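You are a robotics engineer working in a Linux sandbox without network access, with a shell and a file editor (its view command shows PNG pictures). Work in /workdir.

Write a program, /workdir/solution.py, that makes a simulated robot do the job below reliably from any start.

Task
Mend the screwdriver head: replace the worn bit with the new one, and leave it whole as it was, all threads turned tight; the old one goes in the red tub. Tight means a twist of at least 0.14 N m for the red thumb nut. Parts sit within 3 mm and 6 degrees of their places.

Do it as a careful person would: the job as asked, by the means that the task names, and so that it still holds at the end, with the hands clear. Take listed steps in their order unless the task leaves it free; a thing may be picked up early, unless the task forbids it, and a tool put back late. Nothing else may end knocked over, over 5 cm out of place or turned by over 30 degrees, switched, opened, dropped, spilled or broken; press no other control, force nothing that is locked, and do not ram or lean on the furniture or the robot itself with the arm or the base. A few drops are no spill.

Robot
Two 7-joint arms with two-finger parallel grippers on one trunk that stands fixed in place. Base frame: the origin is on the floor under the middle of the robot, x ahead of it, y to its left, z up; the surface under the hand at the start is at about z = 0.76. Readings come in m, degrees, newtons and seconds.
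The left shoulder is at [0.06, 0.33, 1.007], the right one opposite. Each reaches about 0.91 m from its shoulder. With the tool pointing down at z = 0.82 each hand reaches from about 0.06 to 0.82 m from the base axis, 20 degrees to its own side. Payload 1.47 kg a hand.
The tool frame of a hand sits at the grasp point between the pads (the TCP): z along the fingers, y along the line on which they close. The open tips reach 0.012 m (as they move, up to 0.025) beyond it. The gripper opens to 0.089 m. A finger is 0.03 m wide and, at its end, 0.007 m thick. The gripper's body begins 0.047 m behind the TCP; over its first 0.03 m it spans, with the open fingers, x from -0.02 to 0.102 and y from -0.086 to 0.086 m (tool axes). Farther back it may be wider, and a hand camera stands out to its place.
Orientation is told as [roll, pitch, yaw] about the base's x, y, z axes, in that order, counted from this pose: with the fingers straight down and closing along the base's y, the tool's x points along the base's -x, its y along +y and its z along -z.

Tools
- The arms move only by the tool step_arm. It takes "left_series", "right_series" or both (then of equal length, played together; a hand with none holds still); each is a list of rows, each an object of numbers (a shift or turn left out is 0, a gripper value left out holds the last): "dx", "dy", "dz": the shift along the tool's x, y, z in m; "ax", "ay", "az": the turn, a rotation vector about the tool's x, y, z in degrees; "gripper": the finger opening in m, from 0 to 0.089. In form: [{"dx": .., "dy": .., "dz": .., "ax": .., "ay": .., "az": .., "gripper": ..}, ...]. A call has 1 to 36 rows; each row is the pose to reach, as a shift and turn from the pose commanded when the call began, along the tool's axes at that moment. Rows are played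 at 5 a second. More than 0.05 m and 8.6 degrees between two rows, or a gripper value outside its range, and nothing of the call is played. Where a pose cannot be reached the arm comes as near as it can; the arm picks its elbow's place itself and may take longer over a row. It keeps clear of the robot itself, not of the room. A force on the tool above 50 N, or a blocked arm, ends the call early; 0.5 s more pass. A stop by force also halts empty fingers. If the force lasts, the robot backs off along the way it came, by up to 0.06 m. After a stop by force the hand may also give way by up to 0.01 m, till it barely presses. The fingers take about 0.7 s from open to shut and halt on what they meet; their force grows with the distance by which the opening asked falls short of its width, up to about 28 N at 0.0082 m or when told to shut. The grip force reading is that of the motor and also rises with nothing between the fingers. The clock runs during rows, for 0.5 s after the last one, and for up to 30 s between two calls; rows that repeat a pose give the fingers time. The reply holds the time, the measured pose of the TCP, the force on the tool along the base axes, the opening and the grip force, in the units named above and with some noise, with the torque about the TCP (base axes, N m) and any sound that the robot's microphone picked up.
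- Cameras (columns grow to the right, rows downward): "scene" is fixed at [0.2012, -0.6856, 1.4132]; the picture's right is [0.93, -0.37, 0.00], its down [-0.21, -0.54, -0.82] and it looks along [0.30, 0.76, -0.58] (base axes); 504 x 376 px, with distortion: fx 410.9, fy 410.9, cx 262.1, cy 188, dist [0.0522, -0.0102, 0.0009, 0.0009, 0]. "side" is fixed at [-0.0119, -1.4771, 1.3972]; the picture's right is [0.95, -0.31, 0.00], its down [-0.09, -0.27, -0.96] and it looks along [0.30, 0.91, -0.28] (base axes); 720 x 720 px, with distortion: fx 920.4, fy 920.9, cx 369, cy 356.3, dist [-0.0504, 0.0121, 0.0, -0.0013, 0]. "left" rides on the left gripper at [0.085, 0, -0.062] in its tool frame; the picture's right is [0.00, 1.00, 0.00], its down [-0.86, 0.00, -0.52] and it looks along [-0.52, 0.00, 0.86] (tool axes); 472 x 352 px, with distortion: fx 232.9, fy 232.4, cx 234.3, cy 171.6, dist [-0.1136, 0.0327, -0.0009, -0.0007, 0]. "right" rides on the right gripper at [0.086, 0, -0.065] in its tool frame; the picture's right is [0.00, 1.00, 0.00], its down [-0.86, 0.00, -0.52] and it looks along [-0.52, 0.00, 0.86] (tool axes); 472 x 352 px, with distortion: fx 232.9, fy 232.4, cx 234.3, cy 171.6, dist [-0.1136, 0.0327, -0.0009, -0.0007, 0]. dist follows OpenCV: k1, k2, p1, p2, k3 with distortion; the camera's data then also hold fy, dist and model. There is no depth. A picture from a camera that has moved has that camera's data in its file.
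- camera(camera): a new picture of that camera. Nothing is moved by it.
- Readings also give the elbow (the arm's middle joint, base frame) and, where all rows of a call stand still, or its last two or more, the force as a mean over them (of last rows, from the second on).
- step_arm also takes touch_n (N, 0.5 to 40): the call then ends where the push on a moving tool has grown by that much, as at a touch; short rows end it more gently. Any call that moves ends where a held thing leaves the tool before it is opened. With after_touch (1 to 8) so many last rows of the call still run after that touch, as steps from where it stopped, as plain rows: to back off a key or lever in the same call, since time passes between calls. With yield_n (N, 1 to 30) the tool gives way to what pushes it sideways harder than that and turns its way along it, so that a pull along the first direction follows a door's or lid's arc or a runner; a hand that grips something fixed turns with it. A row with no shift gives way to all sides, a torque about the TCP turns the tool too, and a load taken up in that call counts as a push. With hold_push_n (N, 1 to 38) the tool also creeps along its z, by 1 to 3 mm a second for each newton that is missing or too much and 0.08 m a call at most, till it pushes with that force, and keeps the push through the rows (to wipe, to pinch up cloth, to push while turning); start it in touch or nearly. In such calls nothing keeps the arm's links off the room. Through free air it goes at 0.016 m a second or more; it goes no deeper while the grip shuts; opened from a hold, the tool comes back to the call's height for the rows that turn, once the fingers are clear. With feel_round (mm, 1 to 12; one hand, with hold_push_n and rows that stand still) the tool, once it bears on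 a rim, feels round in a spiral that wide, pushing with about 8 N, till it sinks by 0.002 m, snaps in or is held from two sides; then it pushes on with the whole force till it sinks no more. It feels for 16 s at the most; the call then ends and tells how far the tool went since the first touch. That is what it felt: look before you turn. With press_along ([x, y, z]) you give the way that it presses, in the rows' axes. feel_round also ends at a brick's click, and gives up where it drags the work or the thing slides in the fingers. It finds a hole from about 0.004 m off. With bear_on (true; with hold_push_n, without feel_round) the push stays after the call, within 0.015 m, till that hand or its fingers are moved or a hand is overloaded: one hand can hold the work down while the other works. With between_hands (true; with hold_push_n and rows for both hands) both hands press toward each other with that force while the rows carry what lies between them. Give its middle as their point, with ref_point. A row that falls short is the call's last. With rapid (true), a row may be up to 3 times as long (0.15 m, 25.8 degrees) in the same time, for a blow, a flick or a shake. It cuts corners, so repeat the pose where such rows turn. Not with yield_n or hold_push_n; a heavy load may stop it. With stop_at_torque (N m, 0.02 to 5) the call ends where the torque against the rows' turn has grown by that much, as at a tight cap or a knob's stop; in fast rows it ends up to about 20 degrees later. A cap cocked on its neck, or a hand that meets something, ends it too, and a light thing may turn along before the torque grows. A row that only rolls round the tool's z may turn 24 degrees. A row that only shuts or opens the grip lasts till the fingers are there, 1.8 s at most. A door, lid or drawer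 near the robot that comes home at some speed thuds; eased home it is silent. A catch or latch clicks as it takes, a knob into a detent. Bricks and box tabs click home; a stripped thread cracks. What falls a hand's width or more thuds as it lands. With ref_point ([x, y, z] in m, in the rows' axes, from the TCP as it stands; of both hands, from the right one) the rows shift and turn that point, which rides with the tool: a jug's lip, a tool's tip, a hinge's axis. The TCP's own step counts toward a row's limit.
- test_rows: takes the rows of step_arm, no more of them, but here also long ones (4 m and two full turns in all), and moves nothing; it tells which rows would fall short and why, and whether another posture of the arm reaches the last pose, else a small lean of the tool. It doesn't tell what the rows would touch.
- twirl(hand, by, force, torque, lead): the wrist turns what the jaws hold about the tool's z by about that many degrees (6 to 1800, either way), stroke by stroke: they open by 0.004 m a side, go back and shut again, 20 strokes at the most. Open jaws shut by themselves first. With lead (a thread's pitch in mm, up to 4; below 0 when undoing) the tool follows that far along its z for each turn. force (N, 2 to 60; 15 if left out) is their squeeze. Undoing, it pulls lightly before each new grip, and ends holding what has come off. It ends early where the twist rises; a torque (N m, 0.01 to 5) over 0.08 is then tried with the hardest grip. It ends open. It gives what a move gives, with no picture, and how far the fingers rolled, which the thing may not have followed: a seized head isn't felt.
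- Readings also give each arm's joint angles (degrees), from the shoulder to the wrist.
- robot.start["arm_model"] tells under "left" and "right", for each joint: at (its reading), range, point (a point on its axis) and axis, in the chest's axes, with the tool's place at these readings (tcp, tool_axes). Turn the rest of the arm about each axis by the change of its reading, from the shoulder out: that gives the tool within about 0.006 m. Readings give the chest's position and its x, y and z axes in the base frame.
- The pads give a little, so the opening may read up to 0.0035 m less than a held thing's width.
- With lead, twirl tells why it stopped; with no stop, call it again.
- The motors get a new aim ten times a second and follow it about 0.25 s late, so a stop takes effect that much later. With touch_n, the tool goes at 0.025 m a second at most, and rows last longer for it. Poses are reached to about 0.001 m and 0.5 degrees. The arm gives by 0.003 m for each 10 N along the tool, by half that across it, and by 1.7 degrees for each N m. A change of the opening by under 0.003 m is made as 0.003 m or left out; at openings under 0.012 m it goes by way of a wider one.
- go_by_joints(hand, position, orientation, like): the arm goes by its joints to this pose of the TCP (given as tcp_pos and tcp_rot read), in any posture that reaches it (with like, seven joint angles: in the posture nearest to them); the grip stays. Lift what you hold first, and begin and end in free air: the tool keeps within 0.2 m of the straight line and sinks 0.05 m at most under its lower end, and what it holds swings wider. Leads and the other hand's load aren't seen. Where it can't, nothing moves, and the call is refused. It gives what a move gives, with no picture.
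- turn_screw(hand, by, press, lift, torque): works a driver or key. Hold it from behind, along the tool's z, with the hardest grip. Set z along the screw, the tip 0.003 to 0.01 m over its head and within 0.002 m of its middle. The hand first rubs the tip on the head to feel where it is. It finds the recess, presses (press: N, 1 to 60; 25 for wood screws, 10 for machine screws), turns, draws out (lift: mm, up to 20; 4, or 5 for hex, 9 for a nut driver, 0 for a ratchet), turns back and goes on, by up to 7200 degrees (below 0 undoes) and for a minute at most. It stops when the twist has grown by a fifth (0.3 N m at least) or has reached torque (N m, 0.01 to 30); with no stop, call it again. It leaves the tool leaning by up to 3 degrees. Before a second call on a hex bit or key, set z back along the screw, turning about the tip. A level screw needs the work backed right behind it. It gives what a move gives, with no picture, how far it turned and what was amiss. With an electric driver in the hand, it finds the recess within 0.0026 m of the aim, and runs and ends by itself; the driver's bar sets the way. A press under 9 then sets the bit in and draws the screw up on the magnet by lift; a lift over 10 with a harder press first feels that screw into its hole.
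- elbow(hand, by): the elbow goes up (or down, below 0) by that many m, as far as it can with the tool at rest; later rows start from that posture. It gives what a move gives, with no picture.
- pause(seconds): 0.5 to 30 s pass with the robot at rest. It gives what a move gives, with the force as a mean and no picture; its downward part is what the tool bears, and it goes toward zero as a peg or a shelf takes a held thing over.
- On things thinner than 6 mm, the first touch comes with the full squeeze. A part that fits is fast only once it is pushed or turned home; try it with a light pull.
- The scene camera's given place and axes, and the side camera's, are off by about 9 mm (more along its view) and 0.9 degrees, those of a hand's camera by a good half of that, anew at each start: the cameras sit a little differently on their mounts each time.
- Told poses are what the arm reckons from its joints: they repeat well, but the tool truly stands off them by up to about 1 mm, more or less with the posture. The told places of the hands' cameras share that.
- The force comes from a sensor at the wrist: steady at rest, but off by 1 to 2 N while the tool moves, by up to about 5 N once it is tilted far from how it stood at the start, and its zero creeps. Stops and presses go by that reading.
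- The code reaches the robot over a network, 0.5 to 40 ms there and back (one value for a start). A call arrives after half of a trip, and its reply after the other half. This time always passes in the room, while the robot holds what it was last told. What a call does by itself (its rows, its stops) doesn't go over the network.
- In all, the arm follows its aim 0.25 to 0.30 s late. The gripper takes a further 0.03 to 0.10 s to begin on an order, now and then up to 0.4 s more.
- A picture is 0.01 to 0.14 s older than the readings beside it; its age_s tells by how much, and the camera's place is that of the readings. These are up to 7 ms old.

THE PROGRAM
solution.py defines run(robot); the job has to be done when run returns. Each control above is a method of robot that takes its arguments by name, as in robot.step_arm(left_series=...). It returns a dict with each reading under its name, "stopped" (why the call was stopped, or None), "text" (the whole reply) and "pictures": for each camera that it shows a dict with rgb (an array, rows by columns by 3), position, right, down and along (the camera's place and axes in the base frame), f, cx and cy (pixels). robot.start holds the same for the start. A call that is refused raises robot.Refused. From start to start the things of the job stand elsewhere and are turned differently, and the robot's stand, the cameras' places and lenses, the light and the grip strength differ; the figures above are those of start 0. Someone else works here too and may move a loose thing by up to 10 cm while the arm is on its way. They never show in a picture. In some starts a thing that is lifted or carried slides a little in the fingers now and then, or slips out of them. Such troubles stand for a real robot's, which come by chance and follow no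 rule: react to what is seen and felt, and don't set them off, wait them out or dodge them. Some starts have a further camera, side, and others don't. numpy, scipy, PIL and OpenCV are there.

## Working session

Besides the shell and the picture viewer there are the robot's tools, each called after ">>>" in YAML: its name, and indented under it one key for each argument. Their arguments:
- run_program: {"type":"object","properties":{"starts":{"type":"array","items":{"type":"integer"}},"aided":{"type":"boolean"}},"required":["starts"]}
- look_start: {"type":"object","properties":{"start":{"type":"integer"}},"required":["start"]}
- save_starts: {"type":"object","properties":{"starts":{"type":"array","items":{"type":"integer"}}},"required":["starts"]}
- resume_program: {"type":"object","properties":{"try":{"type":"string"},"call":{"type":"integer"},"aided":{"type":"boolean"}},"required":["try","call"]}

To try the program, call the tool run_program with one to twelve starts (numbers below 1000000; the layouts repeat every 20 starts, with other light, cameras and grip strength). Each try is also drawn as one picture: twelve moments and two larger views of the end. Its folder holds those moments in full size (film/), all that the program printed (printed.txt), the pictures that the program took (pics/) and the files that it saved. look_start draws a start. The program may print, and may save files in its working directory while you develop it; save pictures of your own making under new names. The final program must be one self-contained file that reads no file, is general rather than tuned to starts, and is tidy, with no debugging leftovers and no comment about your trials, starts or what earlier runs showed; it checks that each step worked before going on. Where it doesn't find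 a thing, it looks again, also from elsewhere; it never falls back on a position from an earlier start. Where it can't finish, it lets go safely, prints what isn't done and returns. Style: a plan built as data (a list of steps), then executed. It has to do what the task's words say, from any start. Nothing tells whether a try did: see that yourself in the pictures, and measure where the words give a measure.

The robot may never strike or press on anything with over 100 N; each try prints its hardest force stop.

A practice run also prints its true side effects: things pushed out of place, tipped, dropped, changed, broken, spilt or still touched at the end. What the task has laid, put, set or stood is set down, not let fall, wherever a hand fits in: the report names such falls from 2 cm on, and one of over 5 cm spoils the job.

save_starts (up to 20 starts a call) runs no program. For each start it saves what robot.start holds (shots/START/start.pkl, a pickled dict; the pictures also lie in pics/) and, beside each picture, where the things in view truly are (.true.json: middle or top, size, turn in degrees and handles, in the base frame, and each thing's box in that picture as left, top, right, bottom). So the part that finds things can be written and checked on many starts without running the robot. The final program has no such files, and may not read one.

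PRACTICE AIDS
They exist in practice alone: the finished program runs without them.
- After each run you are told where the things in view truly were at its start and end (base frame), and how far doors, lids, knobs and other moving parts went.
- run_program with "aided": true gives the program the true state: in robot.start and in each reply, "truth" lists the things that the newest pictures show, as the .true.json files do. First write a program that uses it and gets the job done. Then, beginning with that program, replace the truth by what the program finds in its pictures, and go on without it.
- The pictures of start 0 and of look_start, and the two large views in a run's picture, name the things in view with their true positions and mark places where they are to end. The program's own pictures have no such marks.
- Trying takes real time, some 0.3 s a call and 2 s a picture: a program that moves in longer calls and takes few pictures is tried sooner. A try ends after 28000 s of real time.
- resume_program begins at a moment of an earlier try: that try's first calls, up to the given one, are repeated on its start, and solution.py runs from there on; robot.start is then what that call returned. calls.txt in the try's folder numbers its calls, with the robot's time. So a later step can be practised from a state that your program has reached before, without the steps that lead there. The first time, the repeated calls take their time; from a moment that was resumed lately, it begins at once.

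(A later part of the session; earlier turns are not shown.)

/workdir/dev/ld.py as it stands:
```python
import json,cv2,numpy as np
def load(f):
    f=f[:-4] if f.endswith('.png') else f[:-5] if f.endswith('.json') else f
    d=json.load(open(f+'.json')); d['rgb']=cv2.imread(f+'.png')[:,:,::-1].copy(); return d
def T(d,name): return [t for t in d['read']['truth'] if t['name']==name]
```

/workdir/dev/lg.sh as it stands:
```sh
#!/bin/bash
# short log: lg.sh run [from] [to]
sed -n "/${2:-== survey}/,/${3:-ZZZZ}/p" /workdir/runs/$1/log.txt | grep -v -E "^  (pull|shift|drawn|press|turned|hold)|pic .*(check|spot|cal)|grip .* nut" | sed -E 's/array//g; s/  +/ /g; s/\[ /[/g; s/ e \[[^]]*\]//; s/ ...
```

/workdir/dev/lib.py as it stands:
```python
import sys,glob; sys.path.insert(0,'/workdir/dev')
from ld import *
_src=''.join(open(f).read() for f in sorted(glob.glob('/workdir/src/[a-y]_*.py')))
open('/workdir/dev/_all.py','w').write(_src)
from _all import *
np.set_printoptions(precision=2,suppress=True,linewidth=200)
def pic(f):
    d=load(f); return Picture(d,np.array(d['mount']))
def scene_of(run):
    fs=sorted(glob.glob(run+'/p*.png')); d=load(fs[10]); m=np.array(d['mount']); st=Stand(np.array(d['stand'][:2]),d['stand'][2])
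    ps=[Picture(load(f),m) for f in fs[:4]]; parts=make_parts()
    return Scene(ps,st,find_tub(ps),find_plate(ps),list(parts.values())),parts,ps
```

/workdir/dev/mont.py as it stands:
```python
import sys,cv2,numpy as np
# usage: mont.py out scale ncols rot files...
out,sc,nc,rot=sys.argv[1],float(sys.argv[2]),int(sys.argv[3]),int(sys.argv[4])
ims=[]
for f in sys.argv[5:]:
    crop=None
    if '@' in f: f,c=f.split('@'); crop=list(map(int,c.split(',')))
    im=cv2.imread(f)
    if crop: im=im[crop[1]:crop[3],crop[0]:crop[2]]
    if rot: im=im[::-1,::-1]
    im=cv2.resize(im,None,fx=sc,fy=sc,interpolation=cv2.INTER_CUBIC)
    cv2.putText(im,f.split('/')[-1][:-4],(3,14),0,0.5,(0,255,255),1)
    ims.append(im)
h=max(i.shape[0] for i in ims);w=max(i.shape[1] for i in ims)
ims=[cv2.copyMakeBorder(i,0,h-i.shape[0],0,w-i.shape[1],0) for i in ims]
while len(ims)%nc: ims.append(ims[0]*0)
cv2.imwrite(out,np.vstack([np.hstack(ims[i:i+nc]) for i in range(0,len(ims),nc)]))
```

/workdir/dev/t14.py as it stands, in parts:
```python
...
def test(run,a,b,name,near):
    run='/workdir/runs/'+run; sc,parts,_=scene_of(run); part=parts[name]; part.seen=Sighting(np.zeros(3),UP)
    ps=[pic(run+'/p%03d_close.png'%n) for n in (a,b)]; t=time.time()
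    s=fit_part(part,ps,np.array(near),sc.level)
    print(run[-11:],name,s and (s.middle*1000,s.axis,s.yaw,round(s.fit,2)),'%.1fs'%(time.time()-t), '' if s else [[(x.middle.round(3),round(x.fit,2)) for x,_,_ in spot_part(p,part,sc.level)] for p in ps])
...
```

```bash
cd /workdir && for s in 2 23 24 33 34; do echo "#### $s"; sed -n '/== fit yoke/,$p' runs/021_start$s/log.txt | sed -E 's/array//g; s/  +/ /g; s/\[ /[/g' | head -16 | cut -c1-230; done; for s in 2 24; do ls runs/021_start$s/*held*png; done
```

```text
#### 2
== fit yoke t622 [-7. -8.2 19.8 137.5 3.6 50.1 75.7]
 pic p042_close
 pic p043_close
 seen yoke at [0.2912 -0.1146] -> (([0.291 , -0.1153, 0.784 ]), ([0., 0., 1.]), 12.8, 1.0) true [0.293, -0.123, 0.784] 13.0 0
 grip yoke t642 [0.2913, -0.1154, 0.8008] [-0.1, -0.1, -77.3] e [0.3, -0.1, 0.8] F [-0.1, -0.1, 0.0] Tz 0.01 w 0.016
 hold [0.1975 -0. 16.8001] 0.0
 pic p044_check
 shift 0.0002
 pic p045_held
 hold [0.6888 0. 14.619 ] 0.035
 sunk yoke 2.2 t661 [0.4511, -0.2388, 0.9138] [0.1, 0.1, -154.8] e [0.5, 0.1, -0.0] F [-0.8, -0.6, 0.2] Tz -0.01 w 0.016 stopped in row 3: TOUCH
 felt top 0.0 t668 [0.4513, -0.2387, 0.91] [0.0, 0.0, -155.3] e [0.1, -0.0, -0.0] F [-0.6, -0.2, 0.5] Tz 0.0 w 0.0285 stopped in row 2: TOUCH
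== screw_on second nut t668 [-17.7 -10.2 30.1 136.4 6.3 52.6 -16.6]
 pic p046_close
 pic p047_close
 seen second nut at [0.563 -0.124] -> (([0.5628, -0.124 , 0.766 ]), ([0., 0., 1.]), 0.0, 0.86) true [0.563, -0.124, 0.766] -56.0 0
#### 23
== fit yoke t609 [2.4 -8.5 17.1 137.9 3.5 50.3 -81.3]
 pic p046_close
 pic p047_close
 seen yoke at [0.5463 -0.364 ] -> (([0.5465, -0.3639, 0.784 ]), ([0., 0., 1.]), -153.7, 1.0) true [0.543, -0.357, 0.784] -154.0 0
 grip yoke t626 [0.5469, -0.3634, 0.8004] [0.2, 0.0, -63.7] e [0.4, 0.5, 0.4] F [0.6, 0.8, -0.5] Tz 0.0 w 0.016
 hold [-0.2494 -0. 16.398 ] 0.0
 pic p048_check
 shift 0.0002
 pic p049_held
 hold [1.0398 -0. 129.1322] 0.0
 sunk yoke -10.3 t641 [0.4356, -0.194, 1.0158] [-0.2, -0.1, 7.8] e [0.1, 0.3, -0.3] F [0.3, 0.6, -1.8] Tz 0.0 w 0.016
 TROUBLE the yoke missed its place t641 [0.4356, -0.194, 1.0158] [-0.2, -0.1, 7.8] e [0.1, 0.3, -0.3] F [0.3, 0.6, -1.8] Tz 0.0 w 0.016
 pic p050_spot
 TROUBLE the yoke did not reach the bench t650 [0.5493, -0.3616, 0.9048] [0.2, 0.2, -63.7] e [-0.2, 0.3, -0.3] F [0.2, 0.6, -1.7] Tz 0.0 w 0.016
 pic p051_spot
 TROUBLE the yoke did not reach the bench t658 [0.5493, -0.3619, 0.9046] [-0.2, -0.1, -63.7] e [-0.2, 0.0, -0.5] F [0.3, 0.8, -1.9] Tz 0.0 w 0.016
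#### 24
== fit yoke t595 [5.5 11.2 13.4 115.3 -3.1 53.9 -22.3]
 pic p039_close
 pic p040_close
 seen yoke at [0.4142 -0.3312] -> (([0.4141, -0.3311, 0.784 ]), ([0., 0., 1.]), -150.2, 1.0) true [0.41, -0.324, 0.784] -150.0 0
 grip yoke t611 [0.4138, -0.3305, 0.8002] [-0.1, -0.2, -60.0] e [-0.3, 0.6, 0.2] F [-1.3, 0.1, -0.1] Tz 0.0 w 0.016
 hold [-0.6313 -0. 16.2023] 0.0
 pic p041_check
 shift 0.0005
 pic p042_held
 hold [4.3329 0. 112.6975] 0.035
 sunk yoke -9.9 t628 [0.542, -0.1753, 0.9998] [0.0, 0.1, -48.0] e [0.2, -0.2, 0.1] F [-1.1, -0.2, -1.2] Tz 0.01 w 0.016
 TROUBLE the yoke missed its place t628 [0.542, -0.1753, 0.9998] [0.0, 0.1, -48.0] e [0.2, -0.2, 0.1] F [-1.1, -0.2, -1.2] Tz 0.01 w 0.016
 pic p043_spot
 TROUBLE the yoke did not reach the bench t637 [0.4162, -0.3344, 0.8886] [0.0, -0.3, -60.3] e [0.0, 0.4, -0.1] F [-1.0, 0.0, -1.0] Tz 0.01 w 0.016
 pic p044_spot
 TROUBLE the yoke did not reach the bench t646 [0.4161, -0.3347, 0.8888] [0.1, 0.5, -59.9] e [-0.1, 0.1, 0.1] F [-1.1, 0.0, -1.2] Tz 0.01 w 0.016
#### 33
== fit yoke t583 [15.3 -7.2 11.3 136.7 2. 50.3 -28.7]
 pic p038_close
 pic p039_close
 seen yoke at [0.3211 -0.4333] -> (([0.3212, -0.4329, 0.784 ]), ([0., 0., 1.]), -171.5, 1.0) true [0.32, -0.424, 0.784] -172.0 0
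 grip yoke t599 [0.3213, -0.4329, 0.8] [0.0, -0.1, -81.4] e [0.1, 0.0, 0.0] F [0.0, 0.0, 0.1] Tz 0.01 w 0.016
 hold [0.0343 -0. 16. ] 0.0
 pic p040_check
 shift 0.0004
 pic p041_held
 hold [2.2068 0. 118.0763] 0.035
 sunk yoke -10.0 t618 [0.4226, -0.1471, 1.0051] [0.0, 0.0, -37.0] e [0.1, 0.3, 0.0] F [0.2, 0.5, -1.1] Tz 0.02 w 0.016
 TROUBLE the yoke missed its place t618 [0.4226, -0.1471, 1.0051] [0.0, 0.0, -37.0] e [0.1, 0.3, 0.0] F [0.2, 0.5, -1.1] Tz 0.02 w 0.016
 pic p042_spot
 TROUBLE the yoke did not reach the bench t626 [0.3221, -0.4351, 0.8937] [-0.1, 0.3, -81.7] e [0.8, 0.2, -0.4] F [-0.1, -0.1, -0.6] Tz 0.02 w 0.016
 pic p043_spot
 TROUBLE the yoke did not reach the bench t635 [0.3216, -0.4353, 0.8944] [-0.1, -0.2, -81.7] e [0.3, -0.0, 0.3] F [-0.2, 0.3, -1.0] Tz 0.02 w 0.016
#### 34
== fit yoke t638 [-9.2 20.7 37.9 106.8 -15. 57.4 -2.8]
 pic p049_close
 pic p050_close
 seen yoke at [0.3537 -0.0616] -> (([0.3539, -0.061 , 0.784 ]), ([0., 0., 1.]), -137.5, 1.0) true [0.348, -0.055, 0.784] -137.0 0
 grip yoke t660 [0.3539, -0.0611, 0.7994] [0.1, 0.0, -47.3] e [0.0, -0.1, -0.6] F [0.1, 0.0, 0.1] Tz 0.0 w 0.0159
 hold [0.1028 0. 15.4001] 0.0
 pic p051_check
 shift 0.0002
 pic p052_held
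 hold [6.4457 0. 110.1415] -0.035
 sunk yoke -10.2 t676 [0.5536, -0.1105, 0.9969] [0.0, 0.0, -53.5] e [0.3, -0.1, -0.2] F [0.2, 0.1, -0.8] Tz 0.0 w 0.0159
 TROUBLE the yoke missed its place t676 [0.5536, -0.1105, 0.9969] [0.0, 0.0, -53.5] e [0.3, -0.1, -0.2] F [0.2, 0.1, -0.8] Tz 0.0 w 0.0159
 pic p053_spot
 TROUBLE the yoke did not reach the bench t684 [0.3553, -0.0683, 0.8862] [0.1, -0.1, -47.7] e [-0.0, 0.4, 0.1] F [0.1, 0.2, -1.0] Tz -0.01 w 0.0159
 pic p054_spot
 TROUBLE the yoke did not reach the bench t693 [0.3551, -0.0687, 0.8858] [0.2, -0.1, -47.2] e [-0.2, 0.0, -0.3] F [0.3, -0.1, -1.0] Tz 0.0 w 0.0159
runs/021_start2/p045_held.png
runs/021_start24/p042_held.png
```

```bash
cd /workdir && python3 dev/mont.py /tmp/m.png 1.3 2 0 runs/021_start2/p045_held.png runs/021_start24/p042_held.png runs/021_start9/*held.png; cat dev/t12.py; dev/lg.sh 021_start9 "== fit new" | head -60
```

```text
from lib import *
import re
def holes_in(picture, near, z):
    ground = cv2.morphologyEx(picture.b, cv2.MORPH_CLOSE, disc(9).astype(np.uint8))
    depth = np.where(ground > 105, 1 - picture.b / ground, 0)
    out=[]
    for blob in blobs(depth > 0.4, 4):
        point = picture.on_level(np.average(blob, axis=0, weights=depth[tuple(blob.T[::-1].astype(int))]), z)
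        if apart(point, near) < 0.08 and 0.5e-5 < len(blob) / picture.scale(point) ** 2 < 5e-5:
            out.append(point)
    return out
for run in sorted(glob.glob('/workdir/runs/01[49]_start*')):
    L=open(run+'/log.txt').read().split('\n'); inh=False
    for i,l in enumerate(L):
        if l.startswith('  hold'):
            inh='yoke' in L[i-1]; hold=np.array(re.findall(r'-?\d+\.\d*',l)[:3],float)
        if inh and ('down' in l or 'sunk' in l or 'TROUBLE' in l): inh=False; print('      ',l[:20])
        if inh and '  pic' in l:
            d=load(run+'/'+l.split()[1]); p=Picture(d,np.array(d['mount']))
            tcp=np.array(d['read']['right_tcp_pos']); rot=d['read']['right_tcp_rot']; A=tool_axes(*rot[::-1])
            # into tool frame, z up
            F=np.diag([1,-1,-1.]); p.place=F@A.T@(p.place-tcp); p.axes=F@A.T@p.axes
            z=-(hold[2]/1000+0.012)
            H=holes_in(p,np.zeros(3),z)
            prs=[(a,b) for a,b in itertools.permutations(H,2) if abs(a[1]-0.04)<0.008 and abs(b[1]+0.04)<0.008 and abs(a[0]-b[0])<0.01]
            for a,b in prs:
                k=0.08/apart(a,b); m=(a+b)/2; m2=p.place+(m-p.place)*k
                print(run[-11:],l.split()[1][5:9],'hold',hold,'at level',m[:2]*1000,'sep %.2f'%(apart(a,b)*1000),'free',m2[0].round(5)*1000,(-m2[2]-0.012).round(4)*1000,'yaw %.2f'%(bearing(a-b)-90))
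            if not prs: print(run,l,'none',np.array(H)*1000)
== fit new bit t397 [15.2 38.5 33.1 70.3 10.1 65.7 -74.9]
028_c 029_c  seen new bit at [0.6352 -0.269 ] -> (([0.6352, -0.269 , 0.8 ]), ([0., 0., 1.]), 0.0, 0.0) true [0.635, -0.27, 0.8] -87.0 0
 grip new bit t417 [0.6357, -0.2694, 0.8158] [-0.2, -0.1, -120.1] F [0.2, -0.3, 0.1] w 0.004
 grip new bit t421 [0.6352, -0.2691, 0.8156] [0.0, 0.0, -30.2] F [0.2, -0.2, -0.1] w 0.004
 probe 1.6 t434 [0.5124, -0.1519, 0.8902] [-0.2, 0.2, -82.9] F [0.3, -0.7, 0.0] w 0.004 TOUCH
 probe 1.5 t437 [0.5117, -0.1514, 0.8901] [-0.2, 0.2, -82.9] F [0.4, -0.4, 0.3] w 0.004 TOUCH
 probe 1.3 t441 [0.5121, -0.1527, 0.8899] [-0.3, 0.3, -82.9] F [0.2, -0.3, 0.0] w 0.004 TOUCH
 probe 1.4 t445 [0.5125, -0.1512, 0.89] [-0.2, 0.1, -83.0] F [-0.1, -0.6, 0.3] w 0.004 TOUCH
 probe 1.2 t448 [0.5115, -0.1522, 0.8898] [-0.1, 0.1, -83.0] F [1.0, 0.0, 0.2] w 0.004 TOUCH
 probe 1.2 t452 [0.5127, -0.153, 0.8898] [-0.2, 0.1, -83.0] F [0.0, -0.2, 0.2] w 0.004 TOUCH
 probe 1.0 t456 [0.5119, -0.1508, 0.8896] [-0.2, 0.1, -83.0] F [0.8, -0.8, 0.1] w 0.004 TOUCH
 probe 1.0 t460 [0.512, -0.1533, 0.8896] [-0.2, 0.1, -83.0] F [0.9, 0.0, 0.3] w 0.004 TOUCH
 probe 0.9 t463 [0.5126, -0.1515, 0.8895] [-0.2, 0.1, -83.0] F [0.1, -0.8, -0.2] w 0.004 TOUCH
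 probe 1.0 t467 [0.5112, -0.1515, 0.8896] [0.3, -0.1, -83.0] F [3.3, 0.2, -0.9] w 0.004 TOUCH
 probe 0.8 t471 [0.5127, -0.1534, 0.8894] [-0.2, 0.2, -83.0] F [-0.1, -0.3, 0.3] w 0.004 TOUCH
 probe 1.7 t474 [0.5122, -0.1505, 0.8903] [-0.2, 0.2, -83.0] F [0.2, -0.9, 0.0] w 0.004 TOUCH
 probe 0.8 t478 [0.5113, -0.1525, 0.8894] [0.3, 0.1, -83.0] F [1.1, 0.0, 0.4] w 0.004 TOUCH
 probe 0.9 t482 [0.5132, -0.1523, 0.8895] [-0.4, 0.0, -83.0] F [0.2, -0.2, 0.1] w 0.004 TOUCH
 probe 0.8 t485 [0.5117, -0.1506, 0.8894] [-0.1, -0.1, -83.0] F [1.2, -0.6, 0.5] w 0.004 TOUCH
 probe 0.7 t489 [0.5122, -0.1539, 0.8893] [-0.1, -0.1, -83.0] F [0.9, -0.1, 0.3] w 0.004 TOUCH
 probe 0.8 t493 [0.5127, -0.151, 0.8894] [-0.5, -0.3, -83.0] F [-0.7, -0.6, 0.1] w 0.004 TOUCH
 probe 0.7 t496 [0.511, -0.1516, 0.8893] [0.3, 0.1, -83.0] F [1.5, -0.4, 0.2] w 0.004 TOUCH
 probe 0.7 t500 [0.5128, -0.1531, 0.8893] [-0.5, 0.0, -83.0] F [-0.5, -0.1, 0.1] w 0.004 TOUCH
 probe 3.4 t504 [0.5121, -0.1498, 0.892] [-0.2, -0.2, -83.0] F [0.7, -1.1, -0.2] w 0.004 TOUCH
 probe 0.6 t508 [0.5111, -0.1532, 0.8892] [0.4, 0.0, -83.0] F [3.0, 0.5, -0.7] w 0.004 TOUCH
 probe 0.6 t511 [0.513, -0.1521, 0.8892] [-0.4, -0.1, -83.0] F [-1.5, -1.2, 0.6] w 0.004 TOUCH
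 probe 0.5 t515 [0.511, -0.1509, 0.8891] [0.1, 0.1, -83.1] F [3.0, -1.5, -0.5] w 0.004 TOUCH
 probe 0.8 t519 [0.5126, -0.1544, 0.8894] [-0.1, 0.2, -83.1] F [0.3, 0.7, -1.1] w 0.004 TOUCH
 probe 3.9 t522 [0.5126, -0.1499, 0.8925] [-0.3, -0.1, -83.1] F [0.0, -0.9, 0.1] w 0.004 TOUCH
 TROUBLE the new bit does not go on t523 [0.5128, -0.1503, 0.895] [-0.4, 0.0, -83.1] F [-1.1, 0.0, -0.7] w 0.004
 down new bit 14.5 t535 [0.5887, -0.5072, 0.8241] [0.1, 0.0, -48.6] F [0.1, -0.4, 0.4] w 0.004 TOUCH
 sunk new bit -0.1 t551 [0.5125, -0.1518, 0.889] [-0.1, -0.3, -82.9] F [0.1, -0.2, 0.1] w 0.004 TOUCH
 felt top 0.0 t558 [0.5124, -0.1523, 0.918] [-0.1, -0.3, -82.9] F [0.1, -0.4, 0.9] w 0.0 TOUCH
== fit collar t558 [1.1 6.7 21.1 117.8 -3.2 56.2 -73.3]
033_c 034_c  seen collar at [0.6147 -0.388 ] -> (([0.6147, -0.3882, 0.771 ]), ([0., 0., 1.]), 0.0, 0.85) true [0.614, -0.389, 0.771] -126.0 0
 grip collar t574 [0.6141, -0.389, 0.7876] [0.0, 0.0, -45.1] F [0.0, -0.4, 0.2] w 0.0188
 sunk collar -0.5 t592 [0.5121, -0.1527, 0.8581] [-0.1, 0.0, -83.0] F [0.4, 0.0, 0.5] w 0.0188 TOUCH
 felt top 1.8 t602 [0.5129, -0.1523, 0.8778] [-0.1, 0.0, -83.0] F [0.3, -0.2, 0.2] w 0.008 TOUCH
 felt top 0.8 t616 [0.513, -0.1525, 0.8768] [-0.1, 0.0, -83.0] F [0.4, -0.3, 0.5] w 0.008 TOUCH
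== fit spring t616 [-2.4 10.4 24.6 121. -5.6 49.7 -71.5]
036_c 037_c  seen spring at [0.4176 -0.2766] -> (([0.4177, -0.2769, 0.7695]), ([0., 0., 1.]), 0.0, 0.91) true [0.417, -0.277, 0.769] -97.0 0
 grip spring t631 [0.4181, -0.2768, 0.7879] [-0.1, 0.1, -30.1] F [0.4, -0.1, -0.1] w 0.0137
 sunk spring 0.1 t648 [0.5123, -0.1529, 0.879] [0.1, 0.0, -83.1] F [0.5, -0.5, 0.2] w 0.0137 TOUCH
 felt top 0.8 t656 [0.5122, -0.1529, 0.8958] [-0.1, 0.1, -82.9] F [0.2, -0.4, 0.7] w 0.0072 TOUCH
== fit barrel t656 [-5.9 8.7 28.2 119.9 -5.1 52.6 -72. ]
039_c 040_c  seen barrel at [0.4357 0.1064] -> (([0.4357, 0.1059, 0.785 ]), ([0., 0., 1.]), 0.0, 0.88) true [0.436, 0.105, 0.785] -56.0 0
 grip barrel t672 [0.4352, 0.1056, 0.8019] [-0.2, 0.1, 15.0] F [0.4, -0.4, 0.1] w 0.0249
 sunk barrel 0.2 t691 [0.5126, -0.1517, 0.8651] [-0.1, 0.0, -83.2] F [0.3, -0.4, 0.1] w 0.0249 TOUCH
 felt top 1.1 t701 [0.5128, -0.1522, 0.8991] [0.0, 0.0, -83.2] F [0.1, -0.3, 0.6] w 0.0173 TOUCH
== fit yoke t701 [-8.8 8.8 31.3 119.5 -5.7 53.1 -71.2]
042_c 043_c  seen yoke at [0.4651 -0.4393] -> (([0.4652, -0.4389, 0.784 ]), ([0., 0., 1.]), -165.2, 1.0) true [0.462, -0.431, 0.784] -165.0 0
 grip yoke t718 [0.4651, -0.4387, 0.7999] [-0.2, 0.0, -75.1] F [-0.3, -0.4, 0.1] w 0.016
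 TROUBLE the part slipped in the fingers t720 [0.4652, -0.4392, 0.8205] [-0.2, 0.0, -75.1] F [0.1, -0.4, -0.2] w 0.0101
 down yoke 22.9 t729 [0.465, -0.4392, 0.8228] [0.3, 0.0, -75.1] F [0.1, -0.3, -0.3] w 0.0032 TOUCH
045_c 046_c  seen yoke at [0.4652 -0.4393] -> (([0.4661, -0.4426, 0.784 ]), ([0., 0., 1.]), -168.6, 1.0) true [0.463, -0.435, 0.784] -169.0 0
 grip yoke t749 [0.4667, -0.4426, 0.8004] [0.0, -0.2, -78.3] F [-0.1, -0.3, 0.3] w 0.016
048_h  sunk yoke -10.3 t765 [0.515, -0.1524, 1.0113] [0.1, 0.0, 5.1] F [0.0, -0.2, -1.1] w 0.016
 TROUBLE the yoke missed its place t765 [0.515, -0.1524, 1.0113] [0.1, 0.0, 5.1] F [0.0, -0.2, -1.1] w 0.016
 TROUBLE the yoke did not reach the bench t774 [0.4657, -0.4421, 0.901] [-0.3, -0.2, -75.1] F [0.2, -0.1, -0.9] w 0.016
 TROUBLE the yoke did not reach the bench t782 [0.4658, -0.4422, 0.8999] [0.2, -0.1, -75.1] F [0.1, -0.3, -1.1] w 0.016
```

View /tmp/m.png

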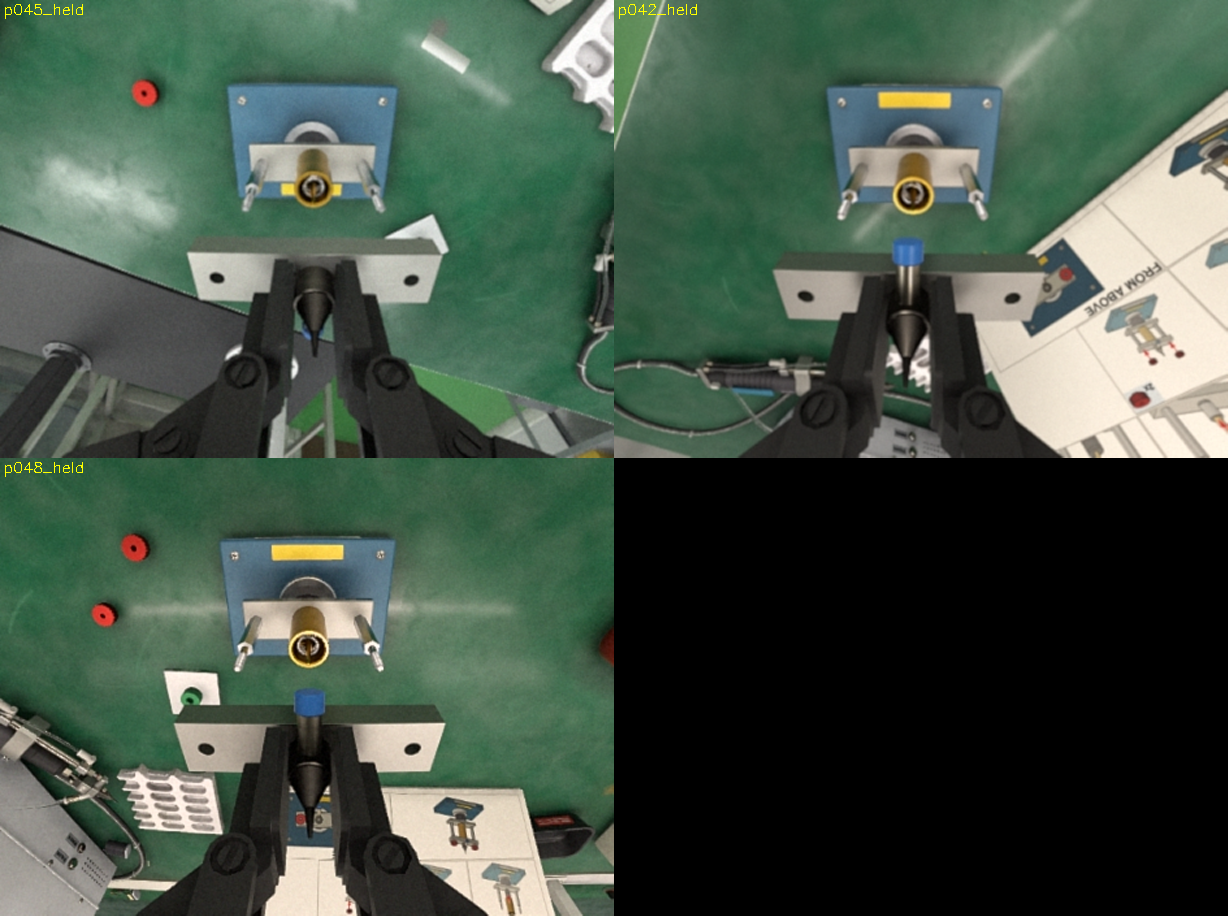

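```bash
cd /workdir && W=200 dev/lg.sh 021_start12 "== take_off barrel" | head -90
```

```text
== take_off barrel t268 [56.8 -10.6 -34.6 122.4 -6.5 66.6 65.4]
 grip barrel t280 [0.6151, 0.001, 0.8654] [0.0, -0.2, -76.2] F [0.3, -0.2, 0.1] w 0.0248
 TROUBLE the part slipped in the fingers t286 [0.6152, 0.0015, 0.9433] [0.1, -0.2, -76.2] F [0.8, -0.3, 0.2] w 0.0 
 felt top 0.1 t306 [0.6155, 0.0006, 0.8981] [0.3, 0.0, -76.0] F [0.2, -0.2, 0.4] w 0.0169 TOUCH
 grip barrel t318 [0.6154, 0.0005, 0.8652] [0.0, -0.1, -76.0] F [0.6, 0.0, 0.2] w 0.0248
 down barrel 2.5 t332 [0.4326, 0.1132, 0.8046] [0.0, 0.1, -55.1] F [0.7, 0.0, 0.1] w 0.0248 TOUCH
== take_off spring t336 [35.2 21.5 18.3 86.3 -6.8 73.3 -70.6]
 grip spring t349 [0.6146, 0.0005, 0.8781] [0.2, 0.2, -75.8] F [0.8, 0.0, -0.1] w 0.0133
 down spring -0.0 t371 [0.3986, -0.0276, 0.7871] [0.0, -0.1, -63.2] F [0.7, -0.1, 0.0] w 0.0133 TOUCH
== take_off collar t375 [23.5 -4.1 17.8 117.5 1.2 66.3 -76.1]
 grip collar t390 [0.6151, 0.0013, 0.8565] [0.0, 0.0, -76.0] F [1.6, -0.1, 0.2] w 0.018
 down collar -0.1 t404 [0.3844, 0.0505, 0.7874] [-0.1, 0.0, -85.5] F [0.6, -0.1, -0.2] w 0.018 TOUCH
== scrap worn bit t409 [30.1 5.2 20.3 107.2 -1.9 67.9 -43.5]
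029_w  TROUBLE the arm fell short of its aim t429 [0.6367, 0.0344, 0.9879] [-0.1, -0.2, 165.2] F [0.5, 0.1, -0.1] w 0.0889 right hand out of reach, approached as far as the arm can: row 1 (row 1: the 
035_w  TROUBLE the arm fell short of its aim t452 [0.6381, 0.0349, 0.9886] [-0.1, 0.1, 165.7] F [0.7, -0.3, -0.4] w 0.0889 right hand out of reach, approached as far as the arm can: row 1 (row 1: the 
041_w  TROUBLE the arm fell short of its aim t474 [0.6382, 0.0352, 0.9883] [-0.2, 0.1, 165.6] F [0.6, -0.4, -0.4] w 0.0889 right hand out of reach, approached as far as the arm can: row 1 (row 1: the 
047_w stand [0.6131 -0.0006] 283.9031 mount [0.0025 -0.002 -0.0085 -0.0087 -0.0071 0.004 ]
 grip worn bit t514 [0.615, -0.0081, 0.8838] [0.0, -24.9, 105.0] F [0.8, -0.6, 0.2] w 0.004
054_w  in tub -1.8 t532 [0.4975, 0.3009, 0.797] [-0.2, 40.2, -90.1] F [0.8, -0.4, 0.4] w 0.004 TOUCH
055_w == fit new bit t537 [40.3 29.5 10.1 81.9 18.8 45.5 -48.3]
056_c 057_c  seen new bit at [0.6139 -0.2489] -> (([0.6139, -0.2489, 0.8 ]), ([0., 0., 1.]), 0.0, 0.0) true [0.614, -0.249, 0.8] -52.0 0
 grip new bit t556 [0.6138, -0.2488, 0.8161] [-0.1, -0.1, -119.9] F [0.9, -0.6, 0.3] w 0.004
 grip new bit t560 [0.6139, -0.2486, 0.8162] [0.1, -0.2, -29.9] F [0.6, -0.7, 0.2] w 0.004
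 sunk new bit 0.0 t575 [0.6138, -0.0007, 0.8752] [-0.2, -0.2, -76.2] F [0.9, -0.6, 0.4] w 0.004 TOUCH
 felt top -0.9 t582 [0.6141, -0.0013, 0.9171] [0.0, -0.1, -76.2] F [0.5, -0.3, 1.2] w 0.0 TOUCH
== fit collar t582 [22.8 38. 11.8 72.3 -7.8 70.4 -69. ]
059_c 060_c  seen collar at [0.3844 0.0499] -> (([0.3842, 0.0505, 0.771 ]), ([0., 0., 1.]), 0.0, 0.89) true [0.384, 0.05, 0.771] -86.0 0
 grip collar t600 [0.3847, 0.0509, 0.7871] [0.1, 0.0, -89.9] F [0.6, -0.5, 0.1] w 0.0184
 TROUBLE the part slipped in the fingers t603 [0.3845, 0.0499, 0.9905] [0.1, 0.0, -89.9] F [0.8, -0.5, 0.1] w 0.0 heard: thud 
 felt top -3.8 t615 [0.613, -0.0007, 0.8722] [-0.2, -0.1, -76.1] F [0.9, -0.8, 0.2] w 0.0079
062_w 063_c 064_c  seen collar at [0.4273 0.0661] -> (([0.427 , 0.0696, 0.7694]), ([-0.12, -0.99, -0. ]), 0.0, 0.79) true [0.428, 0.067, 0.769] 169.0 90
 fallen -0.2 t638 [0.427, 0.0692, 0.7848] [-0.2, 0.0, -96.7] F [0.6, -0.2, 0.6] w 0.0324 TOUCH
 grip collar t639 [0.4273, 0.0692, 0.7853] [-0.1, 0.0, -96.6] F [1.6, -0.5, 1.3] w 0.0191
 down collar -0.1 t649 [0.3838, 0.0502, 0.7852] [0.0, 0.0, -70.3] F [0.7, -0.5, 0.5] w 0.0187 TOUCH
066_c 067_c  seen collar at [0.3837 0.0506] -> (([0.3844, 0.0488, 0.7694]), ([0.37, -0.93, -0. ]), 0.0, 0.89) true [0.385, 0.048, 0.769] -160.0 90
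 fallen -0.0 t673 [0.39, 0.0356, 0.7891] [0.0, -27.9, 111.8] F [0.3, -0.9, 1.0] w 0.032 TOUCH
 grip collar t674 [0.3899, 0.0356, 0.7891] [0.0, -27.9, 111.8] F [0.7, -0.7, 0.3] w 0.0
 TROUBLE the fingers did not close on the collar t674 [0.3899, 0.0356, 0.7891] [0.0, -27.9, 111.8] F [0.7, -0.7, 0.3] w 0.0
 felt top -4.5 t692 [0.6129, -0.0002, 0.8715] [-0.1, -0.2, -75.8] F [0.7, -0.5, 0.1] w 0.0079
069_w 070_c 071_c  seen collar at [0.3446 0.0799] -> (([0.3439, 0.0837, 0.7694]), ([0.25, -0.97, -0. ]), 0.0, 0.72) true [0.343, 0.082, 0.769] -158.0 90
 fallen -0.3 t717 [0.3399, 0.0982, 0.7888] [0.0, -28.0, -75.5] F [0.8, -0.9, 1.0] w 0.0324 TOUCH
 grip collar t719 [0.3398, 0.0985, 0.7892] [0.0, -27.9, -75.5] F [0.0, -0.4, 1.6] w 0.0191
 down collar 1.8 t730 [0.3899, 0.0314, 0.7882] [-0.6, 62.1, -71.0] F [1.2, -0.9, 0.6] w 0.0187 TOUCH
073_c 074_c  seen collar at [0.3832 0.05 ] -> (([0.3841, 0.0507, 0.771 ]), ([0., 0., 1.]), 0.0, 0.89) true [0.384, 0.051, 0.771] -154.0 0
 grip collar t750 [0.3839, 0.0505, 0.7873] [0.1, 0.0, -89.7] F [0.9, -0.4, 0.3] w 0.0187
 sunk collar -0.8 t767 [0.6137, -0.0004, 0.8575] [-0.1, 0.0, -76.1] F [0.8, -0.4, 0.9] w 0.0187 TOUCH
 felt top 1.3 t778 [0.6133, -0.0006, 0.8773] [0.2, 0.0, -76.2] F [0.7, -0.7, 1.1] w 0.0079 TOUCH
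 felt top 0.2 t796 [0.6134, -0.0007, 0.8762] [0.2, 0.0, -76.2] F [1.1, -0.8, 0.8] w 0.0079 TOUCH
== fit spring t796 [-5.3 55.4 60.4 74. -47.5 76.3 -49.8]
076_c 077_c  seen spring at [0.3986 -0.0277] -> (([0.3989, -0.0281, 0.7695]), ([0., 0., 1.]), 0.0, 0.87) true [0.399, -0.028, 0.769] -64.0 0
 grip spring t819 [0.3991, -0.0287, 0.7871] [-0.2, 0.0, 15.2] F [0.7, -0.5, 0.5] w 0.0137
 TROUBLE the part slipped in the fingers t825 [0.588, -0.0039, 0.9896] [0.1, -0.2, -75.0] F [0.3, -0.7, -0.1] w 0.0 heard: thud 
 felt top -3.8 t835 [0.6126, -0.0006, 0.8912] [0.1, -0.1, -76.1] F [0.8, -0.7, 0.1] w 0.0079
079_w 080_w 081_w 082_c 083_c  seen spring at [0.615 -0.2507] -> None true None None None
084_w 085_c 086_c  seen spring at [0.5634 0.0099] -> None true [0.443, 0.163, 0.767] 31.0 90
087_w 088_c 089_c  seen spring at [0.4421 0.162 ] -> None true [0.443, 0.163, 0.767] 31.0 90
090_w 091_c 092_c  seen spring at [0.4565 -0.047 ] -> None true None None None
093_w 094_w 095_w  seen spring at [0.7431 -0.3644] -> [] true None None None
 seen spring at [0.7679 -0.3244] -> [] true None None None
096_w 097_w 098_c 099_c  seen spring at [0.4336 -0.2115] -> None true None None None
100_w  seen spring at [0.6125 0.0949] -> [] true [0.443, 0.163, 0.767] 31.0 90
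101_w  seen spring at [0.6759 -0.0921] -> [] true [0.443, 0.163, 0.767] 31.0 90
102_c 103_c  seen spring at [0.593 -0.0067] -> None true [0.443, 0.163, 0.767] 31.0 90
104_w  seen spring at [0.6834 -0.0046] -> [] true None None None
 seen spring at [0.6555 0.1135] -> [] true None None None
105_w 106_w  seen spring at [0.5922 0.1009] -> [] true [0.443, 0.163, 0.767] 31.0 90
107_w 108_w  seen spring at [0.6821 0.1043] -> [] true None None None
 seen spring at [0.6418 -0.0033] -> [] true None None None
109_w 110_c 111_c  seen spring at [0.4445 0.0081] -> None true None None None
112_w 113_w  seen spring at [0.804 -0.4676] -> [] true None None None
114_w  TROUBLE the spring is nowhere to be seen t998 [0.348, -0.4419, 1.0001] [0.0, 30.9, 84.4] F [0.7, -0.3, 0.6] w 0.0886
 felt top -5.1 t1013 [0.6132, -0.0001, 0.8899] [-0.3, 0.1, -75.9] F [0.7, -0.7, 0.4] w 0.0072
116_w 117_w 118_c 119_c  seen spring at [0.614 -0.2486] -> None true None None None
120_w 121_w 122_c 123_c  seen spring at [0.4317 -0.2125] -> None true None None None
124_w  seen spring at [0.7422 -0.3638] -> [] true None None None
 seen spring at [0.7642 -0.3261] -> [] true None None None
125_w  seen spring at [0.7399 -0.3825] -> [] true None None None
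126_w 127_w 128_c 129_c  seen spring at [0.5634 0.0091] -> None true [0.443, 0.163, 0.767] 31.0 90
130_w 131_c 132_c  seen spring at [0.4428 0.1622] -> None true [0.443, 0.163, 0.767] 31.0 90
133_w 134_w 135_w  seen spring at [0.7589 -0.2333] -> [] true None None None
136_c 137_c  seen spring at [0.6051 -0.3162] -> None true None None None
138_c 139_c  seen spring at [0.6083 -0.355 ] -> None true None None None
140_w  seen spring at [0.5561 0.3199] -> [] true None None None
 seen spring at [0.655 0.1132] -> [] true None None None
141_w 142_w 143_w  seen spring at [0.6639 0.0498] -> [] true [0.443, 0.163, 0.767] 31.0 90
 seen spring at [0.6353 0.0619] -> [] true [0.443, 0.163, 0.767] 31.0 90
144_w  seen spring at [0.6761 -0.0927] -> [] true [0.443, 0.163, 0.767] 31.0 90
145_w 146_w  seen spring at [0.5899 0.1018] -> [] true [0.443, 0.163, 0.767] 31.0 90
147_w 148_c 149_c  seen spring at [0.446 0.0055] -> None true None None None
 TROUBLE the spring is nowhere to be seen t1154 [0.4461, 0.0055, 0.8496] [0.2, 0.0, -120.3] F [0.9, -0.3, 0.5] w 0.0889
```

```bash
cd /workdir && W=200 dev/lg.sh 021_start20 "== take_off collar" | head -30
```

```text
== take_off collar t334 [46.9 -25.3 -7.5 137.3 -3.2 67.9 -72.3]
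 grip collar t344 [0.5671, -0.0221, 0.857] [0.0, -0.1, -66.9] F [0.4, 0.2, 0.3] w 0.0179
 down collar -0.1 t360 [0.6015, -0.2856, 0.7879] [0.2, 0.0, -40.4] F [0.2, -0.2, 0.6] w 0.0179 TOUCH
== scrap worn bit t364 [18.6 14.1 -15.7 96.1 3.8 70.6 -137.5]
026_w stand [0.5644 -0.0244] 292.8828 mount [0.0013 0.0013 -0.0052 -0.0048 0.0061 0.0007]
 grip worn bit t403 [0.5681, -0.0312, 0.884] [0.2, -24.9, 119.8] F [1.3, -1.0, 0.9] w 0.004
033_w  in tub -0.2 t422 [0.4104, 0.1615, 0.7986] [0.2, 39.9, -104.8] F [0.4, -0.6, 2.4] w 0.004 TOUCH
034_w == fit new bit t427 [45.8 15.3 -10.1 97.9 37.1 65.4 -94.4]
035_c 036_c  seen new bit at [0.4655 -0.3333] -> (([0.4655, -0.3333, 0.8 ]), ([0., 0., 1.]), 0.0, 0.0) true [0.466, -0.333, 0.8] -76.0 0
 grip new bit t447 [0.4656, -0.3334, 0.8159] [0.0, 0.1, -120.1] F [0.3, -0.2, 0.4] w 0.004
 grip new bit t451 [0.4655, -0.3333, 0.8159] [0.1, 0.1, -30.1] F [0.6, -0.2, 0.6] w 0.004
 sunk new bit -0.1 t466 [0.5643, -0.0238, 0.8748] [0.1, -0.1, -66.9] F [0.8, -0.4, 0.7] w 0.004 TOUCH
 felt top -0.6 t473 [0.5648, -0.0237, 0.9174] [-0.1, -0.1, -67.4] F [0.6, -0.4, 1.1] w 0.0 TOUCH
== fit collar t473 [24.6 25.8 8.2 91. -4.1 63.6 -78.8]
 seen collar at [0.6018 -0.2858] -> [] true [0.602, -0.286, 0.771] -41.0 0
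038_w  seen collar at [0.6027 -0.2857] -> [] true [0.602, -0.286, 0.771] -41.0 0
039_w 040_c 041_c  seen collar at [0.6311 -0.2216] -> None true [0.602, -0.286, 0.771] -41.0 0
 seen collar at [0.727 -0.5732] -> [] true [0.602, -0.286, 0.771] -41.0 0
042_w 043_w 044_w 045_c 046_c  seen collar at [0.3761 -0.2192] -> None true None None None
047_w 048_w 049_w 050_w 051_w 052_w 053_w 054_c 055_c  seen collar at [0.5484 -0.0271] -> None true None None None
056_w 057_w 058_w 059_w 060_w 061_w 062_w 063_w 064_w 065_w  TROUBLE the collar is nowhere to be seen t577 [0.2504, 0.2622, 1.0016] [-0.2, 31.0, -175.1] F [0.0, 0.5, 1.2] w 0.0888
 felt top -4.0 t590 [0.5646, -0.024, 0.872] [0.0, -0.1, -67.2] F [0.9, -0.3, 0.6] w 0.0075
067_w  seen collar at [0.6033 -0.2884] -> [] true [0.602, -0.286, 0.771] -41.0 0
068_c 069_c  seen collar at [0.3612 0.1649] -> None true None None None
070_w 071_w 072_w 073_w 074_w 075_w 076_c 077_c  seen collar at [0.6316 -0.2218] -> None true [0.602, -0.286, 0.771] -41.0 0
078_w 079_w 080_c 081_c  seen collar at [0.3759 -0.2192] -> None true None None None
082_w 083_w 084_w 085_w  seen collar at [0.7049 0.3829] -> [] true [0.602, -0.286, 0.771] -41.0 0
086_w 087_c 088_c  seen collar at [0.3499 -0.256 ] -> None true None None None
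089_w 090_w 091_w 092_w 093_w 094_w 095_w 096_w  TROUBLE the collar is nowhere to be seen t722 [0.3475, -0.4419, 1.0003] [0.1, 31.1, 84.5] F [0.7, 0.5, 0.2] w 0.0888
 felt top -3.7 t738 [0.5645, -0.0243, 0.8723] [0.3, 0.0, -67.2] F [1.0, 0.0, 0.4] w 0.0075
```

```bash
cd /workdir && R=runs/021_start12; python3 dev/mont.py /tmp/m.png 3 4 0 $R/p088_close.png@186,110,286,210 $R/p089_close.png@186,110,286,210 $R/p131_close.png@186,110,286,210 $R/p132_close.png@186,110,286,210; cd dev; cat t13.py; cat > t15.py <<'E'
from lib import *
from t14 import test
test('021_start12',88,89,'spring',(0.4421,0.162))
test('021_start12',131,132,'spring',(0.4421,0.162))
rows=[]
for look in ('glint','wiry'):
    rows.append(np.hstack([getattr(pic('/workdir/runs/021_start12/p%03d_close.png'%n),look)[110:210,186:286] for n in (88,89,131,132)]))
m=cv2.resize((np.vstack(rows)*255).astype(np.uint8),None,fx=3,fy=3,interpolation=0)
cv2.imwrite('/tmp/m.png',np.vstack([cv2.imread('/tmp/m.png'),np.dstack([m]*3)]))
E
python3 t15.py; cd ..; for r in runs/019_start* runs/021_start*; do echo $r $(grep "  press" $r/log.txt | sed -E 's/.*F \[[^,]*, [^,]*, ([^]]*)\].*/\1/' | sort -n | tail -1) shifts $(grep shift $r/log.txt | awk '{print $2}' | sort -n | tail -1); done
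```

```text
from lib import *
ims=[]
for r in ['014_start0','019_start2','014_start3','019_start5','019_start9','019_start12','020_start14','020_start15']:
    sc,parts,ps=scene_of('/workdir/runs/'+r)
    top,bare=map_bench(ps)
    W=np.array([p.sample(np.ones(p.shape),GRID)*(p.sample(p.g,GRID)>45)/(0.01+from_cells(p.place)**4) +1e-9 for p in ps])
    rgb=np.stack([np.take_along_axis(np.array([p.sample(p.rgb[...,c],GRID) for p in ps]),W.argmax(0)[None],0)[0] for c in (2,1,0)],-1).clip(0,255).astype(np.uint8)
    im=rgb.copy()
    for x,y,z in sc.clutter:
        i,j=np.round((np.array([x,y])-GRID[0,0,:2])/CELL).astype(int); im[i,j]=(0,0,255) if z>1.1 else (255,0,255) if z>0.9 else (0,255,255)
    cv2.putText(im:=np.ascontiguousarray(im[::-1,::-1]),r,(3,225),0,0.5,(255,255,255)); ims.append(im)
cv2.imwrite('/workdir/m.png',cv2.resize(np.vstack([np.hstack(ims[i:i+2]) for i in range(0,8,2)]),None,fx=1.6,fy=1.6))
021_start12 spring None 0.1s [[(array([ 0.44, -0.23,  0.77]), 0.64), (array([ 0.33, -0.27,  0.77]), 0.65), (array([0.46, 0.02, 0.77]), 0.82)], [(array([0.46, 0.02, 0.77]), 0.73), (array([ 0.47, -0.07,  0.77]), 0.83)]]
021_start12 spring None 0.1s [[(array([0.46, 0.02, 0.77]), 0.79)], [(array([0.46, 0.02, 0.77]), 0.71), (array([ 0.47, -0.07,  0.77]), 0.82)]]
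runs/019_start1 28.7 shifts 0.0019
runs/019_start10 12.3 shifts 0.0008
runs/019_start11 15.9 shifts 0.0004
runs/019_start12 20.7 shifts 0.001
runs/019_start2 21.4 shifts 0.0005
runs/019_start5 14.3 shifts 0.0005
runs/019_start6 14.1 shifts 0.0007
runs/019_start7 12.8 shifts 0.0009
runs/019_start8 26.4 shifts 0.0012
runs/019_start9 shifts 0.0004
runs/021_start12 23.0 shifts 0.0025
runs/021_start2 20.1 shifts 0.0004
runs/021_start20 shifts 0.0035
runs/021_start23 29.0 shifts 0.0019
runs/021_start24 15.8 shifts 0.0006
runs/021_start33 17.5 shifts 0.0004
runs/021_start34 24.9 shifts 0.0025
runs/021_start9 14.6 shifts 0.0004
```

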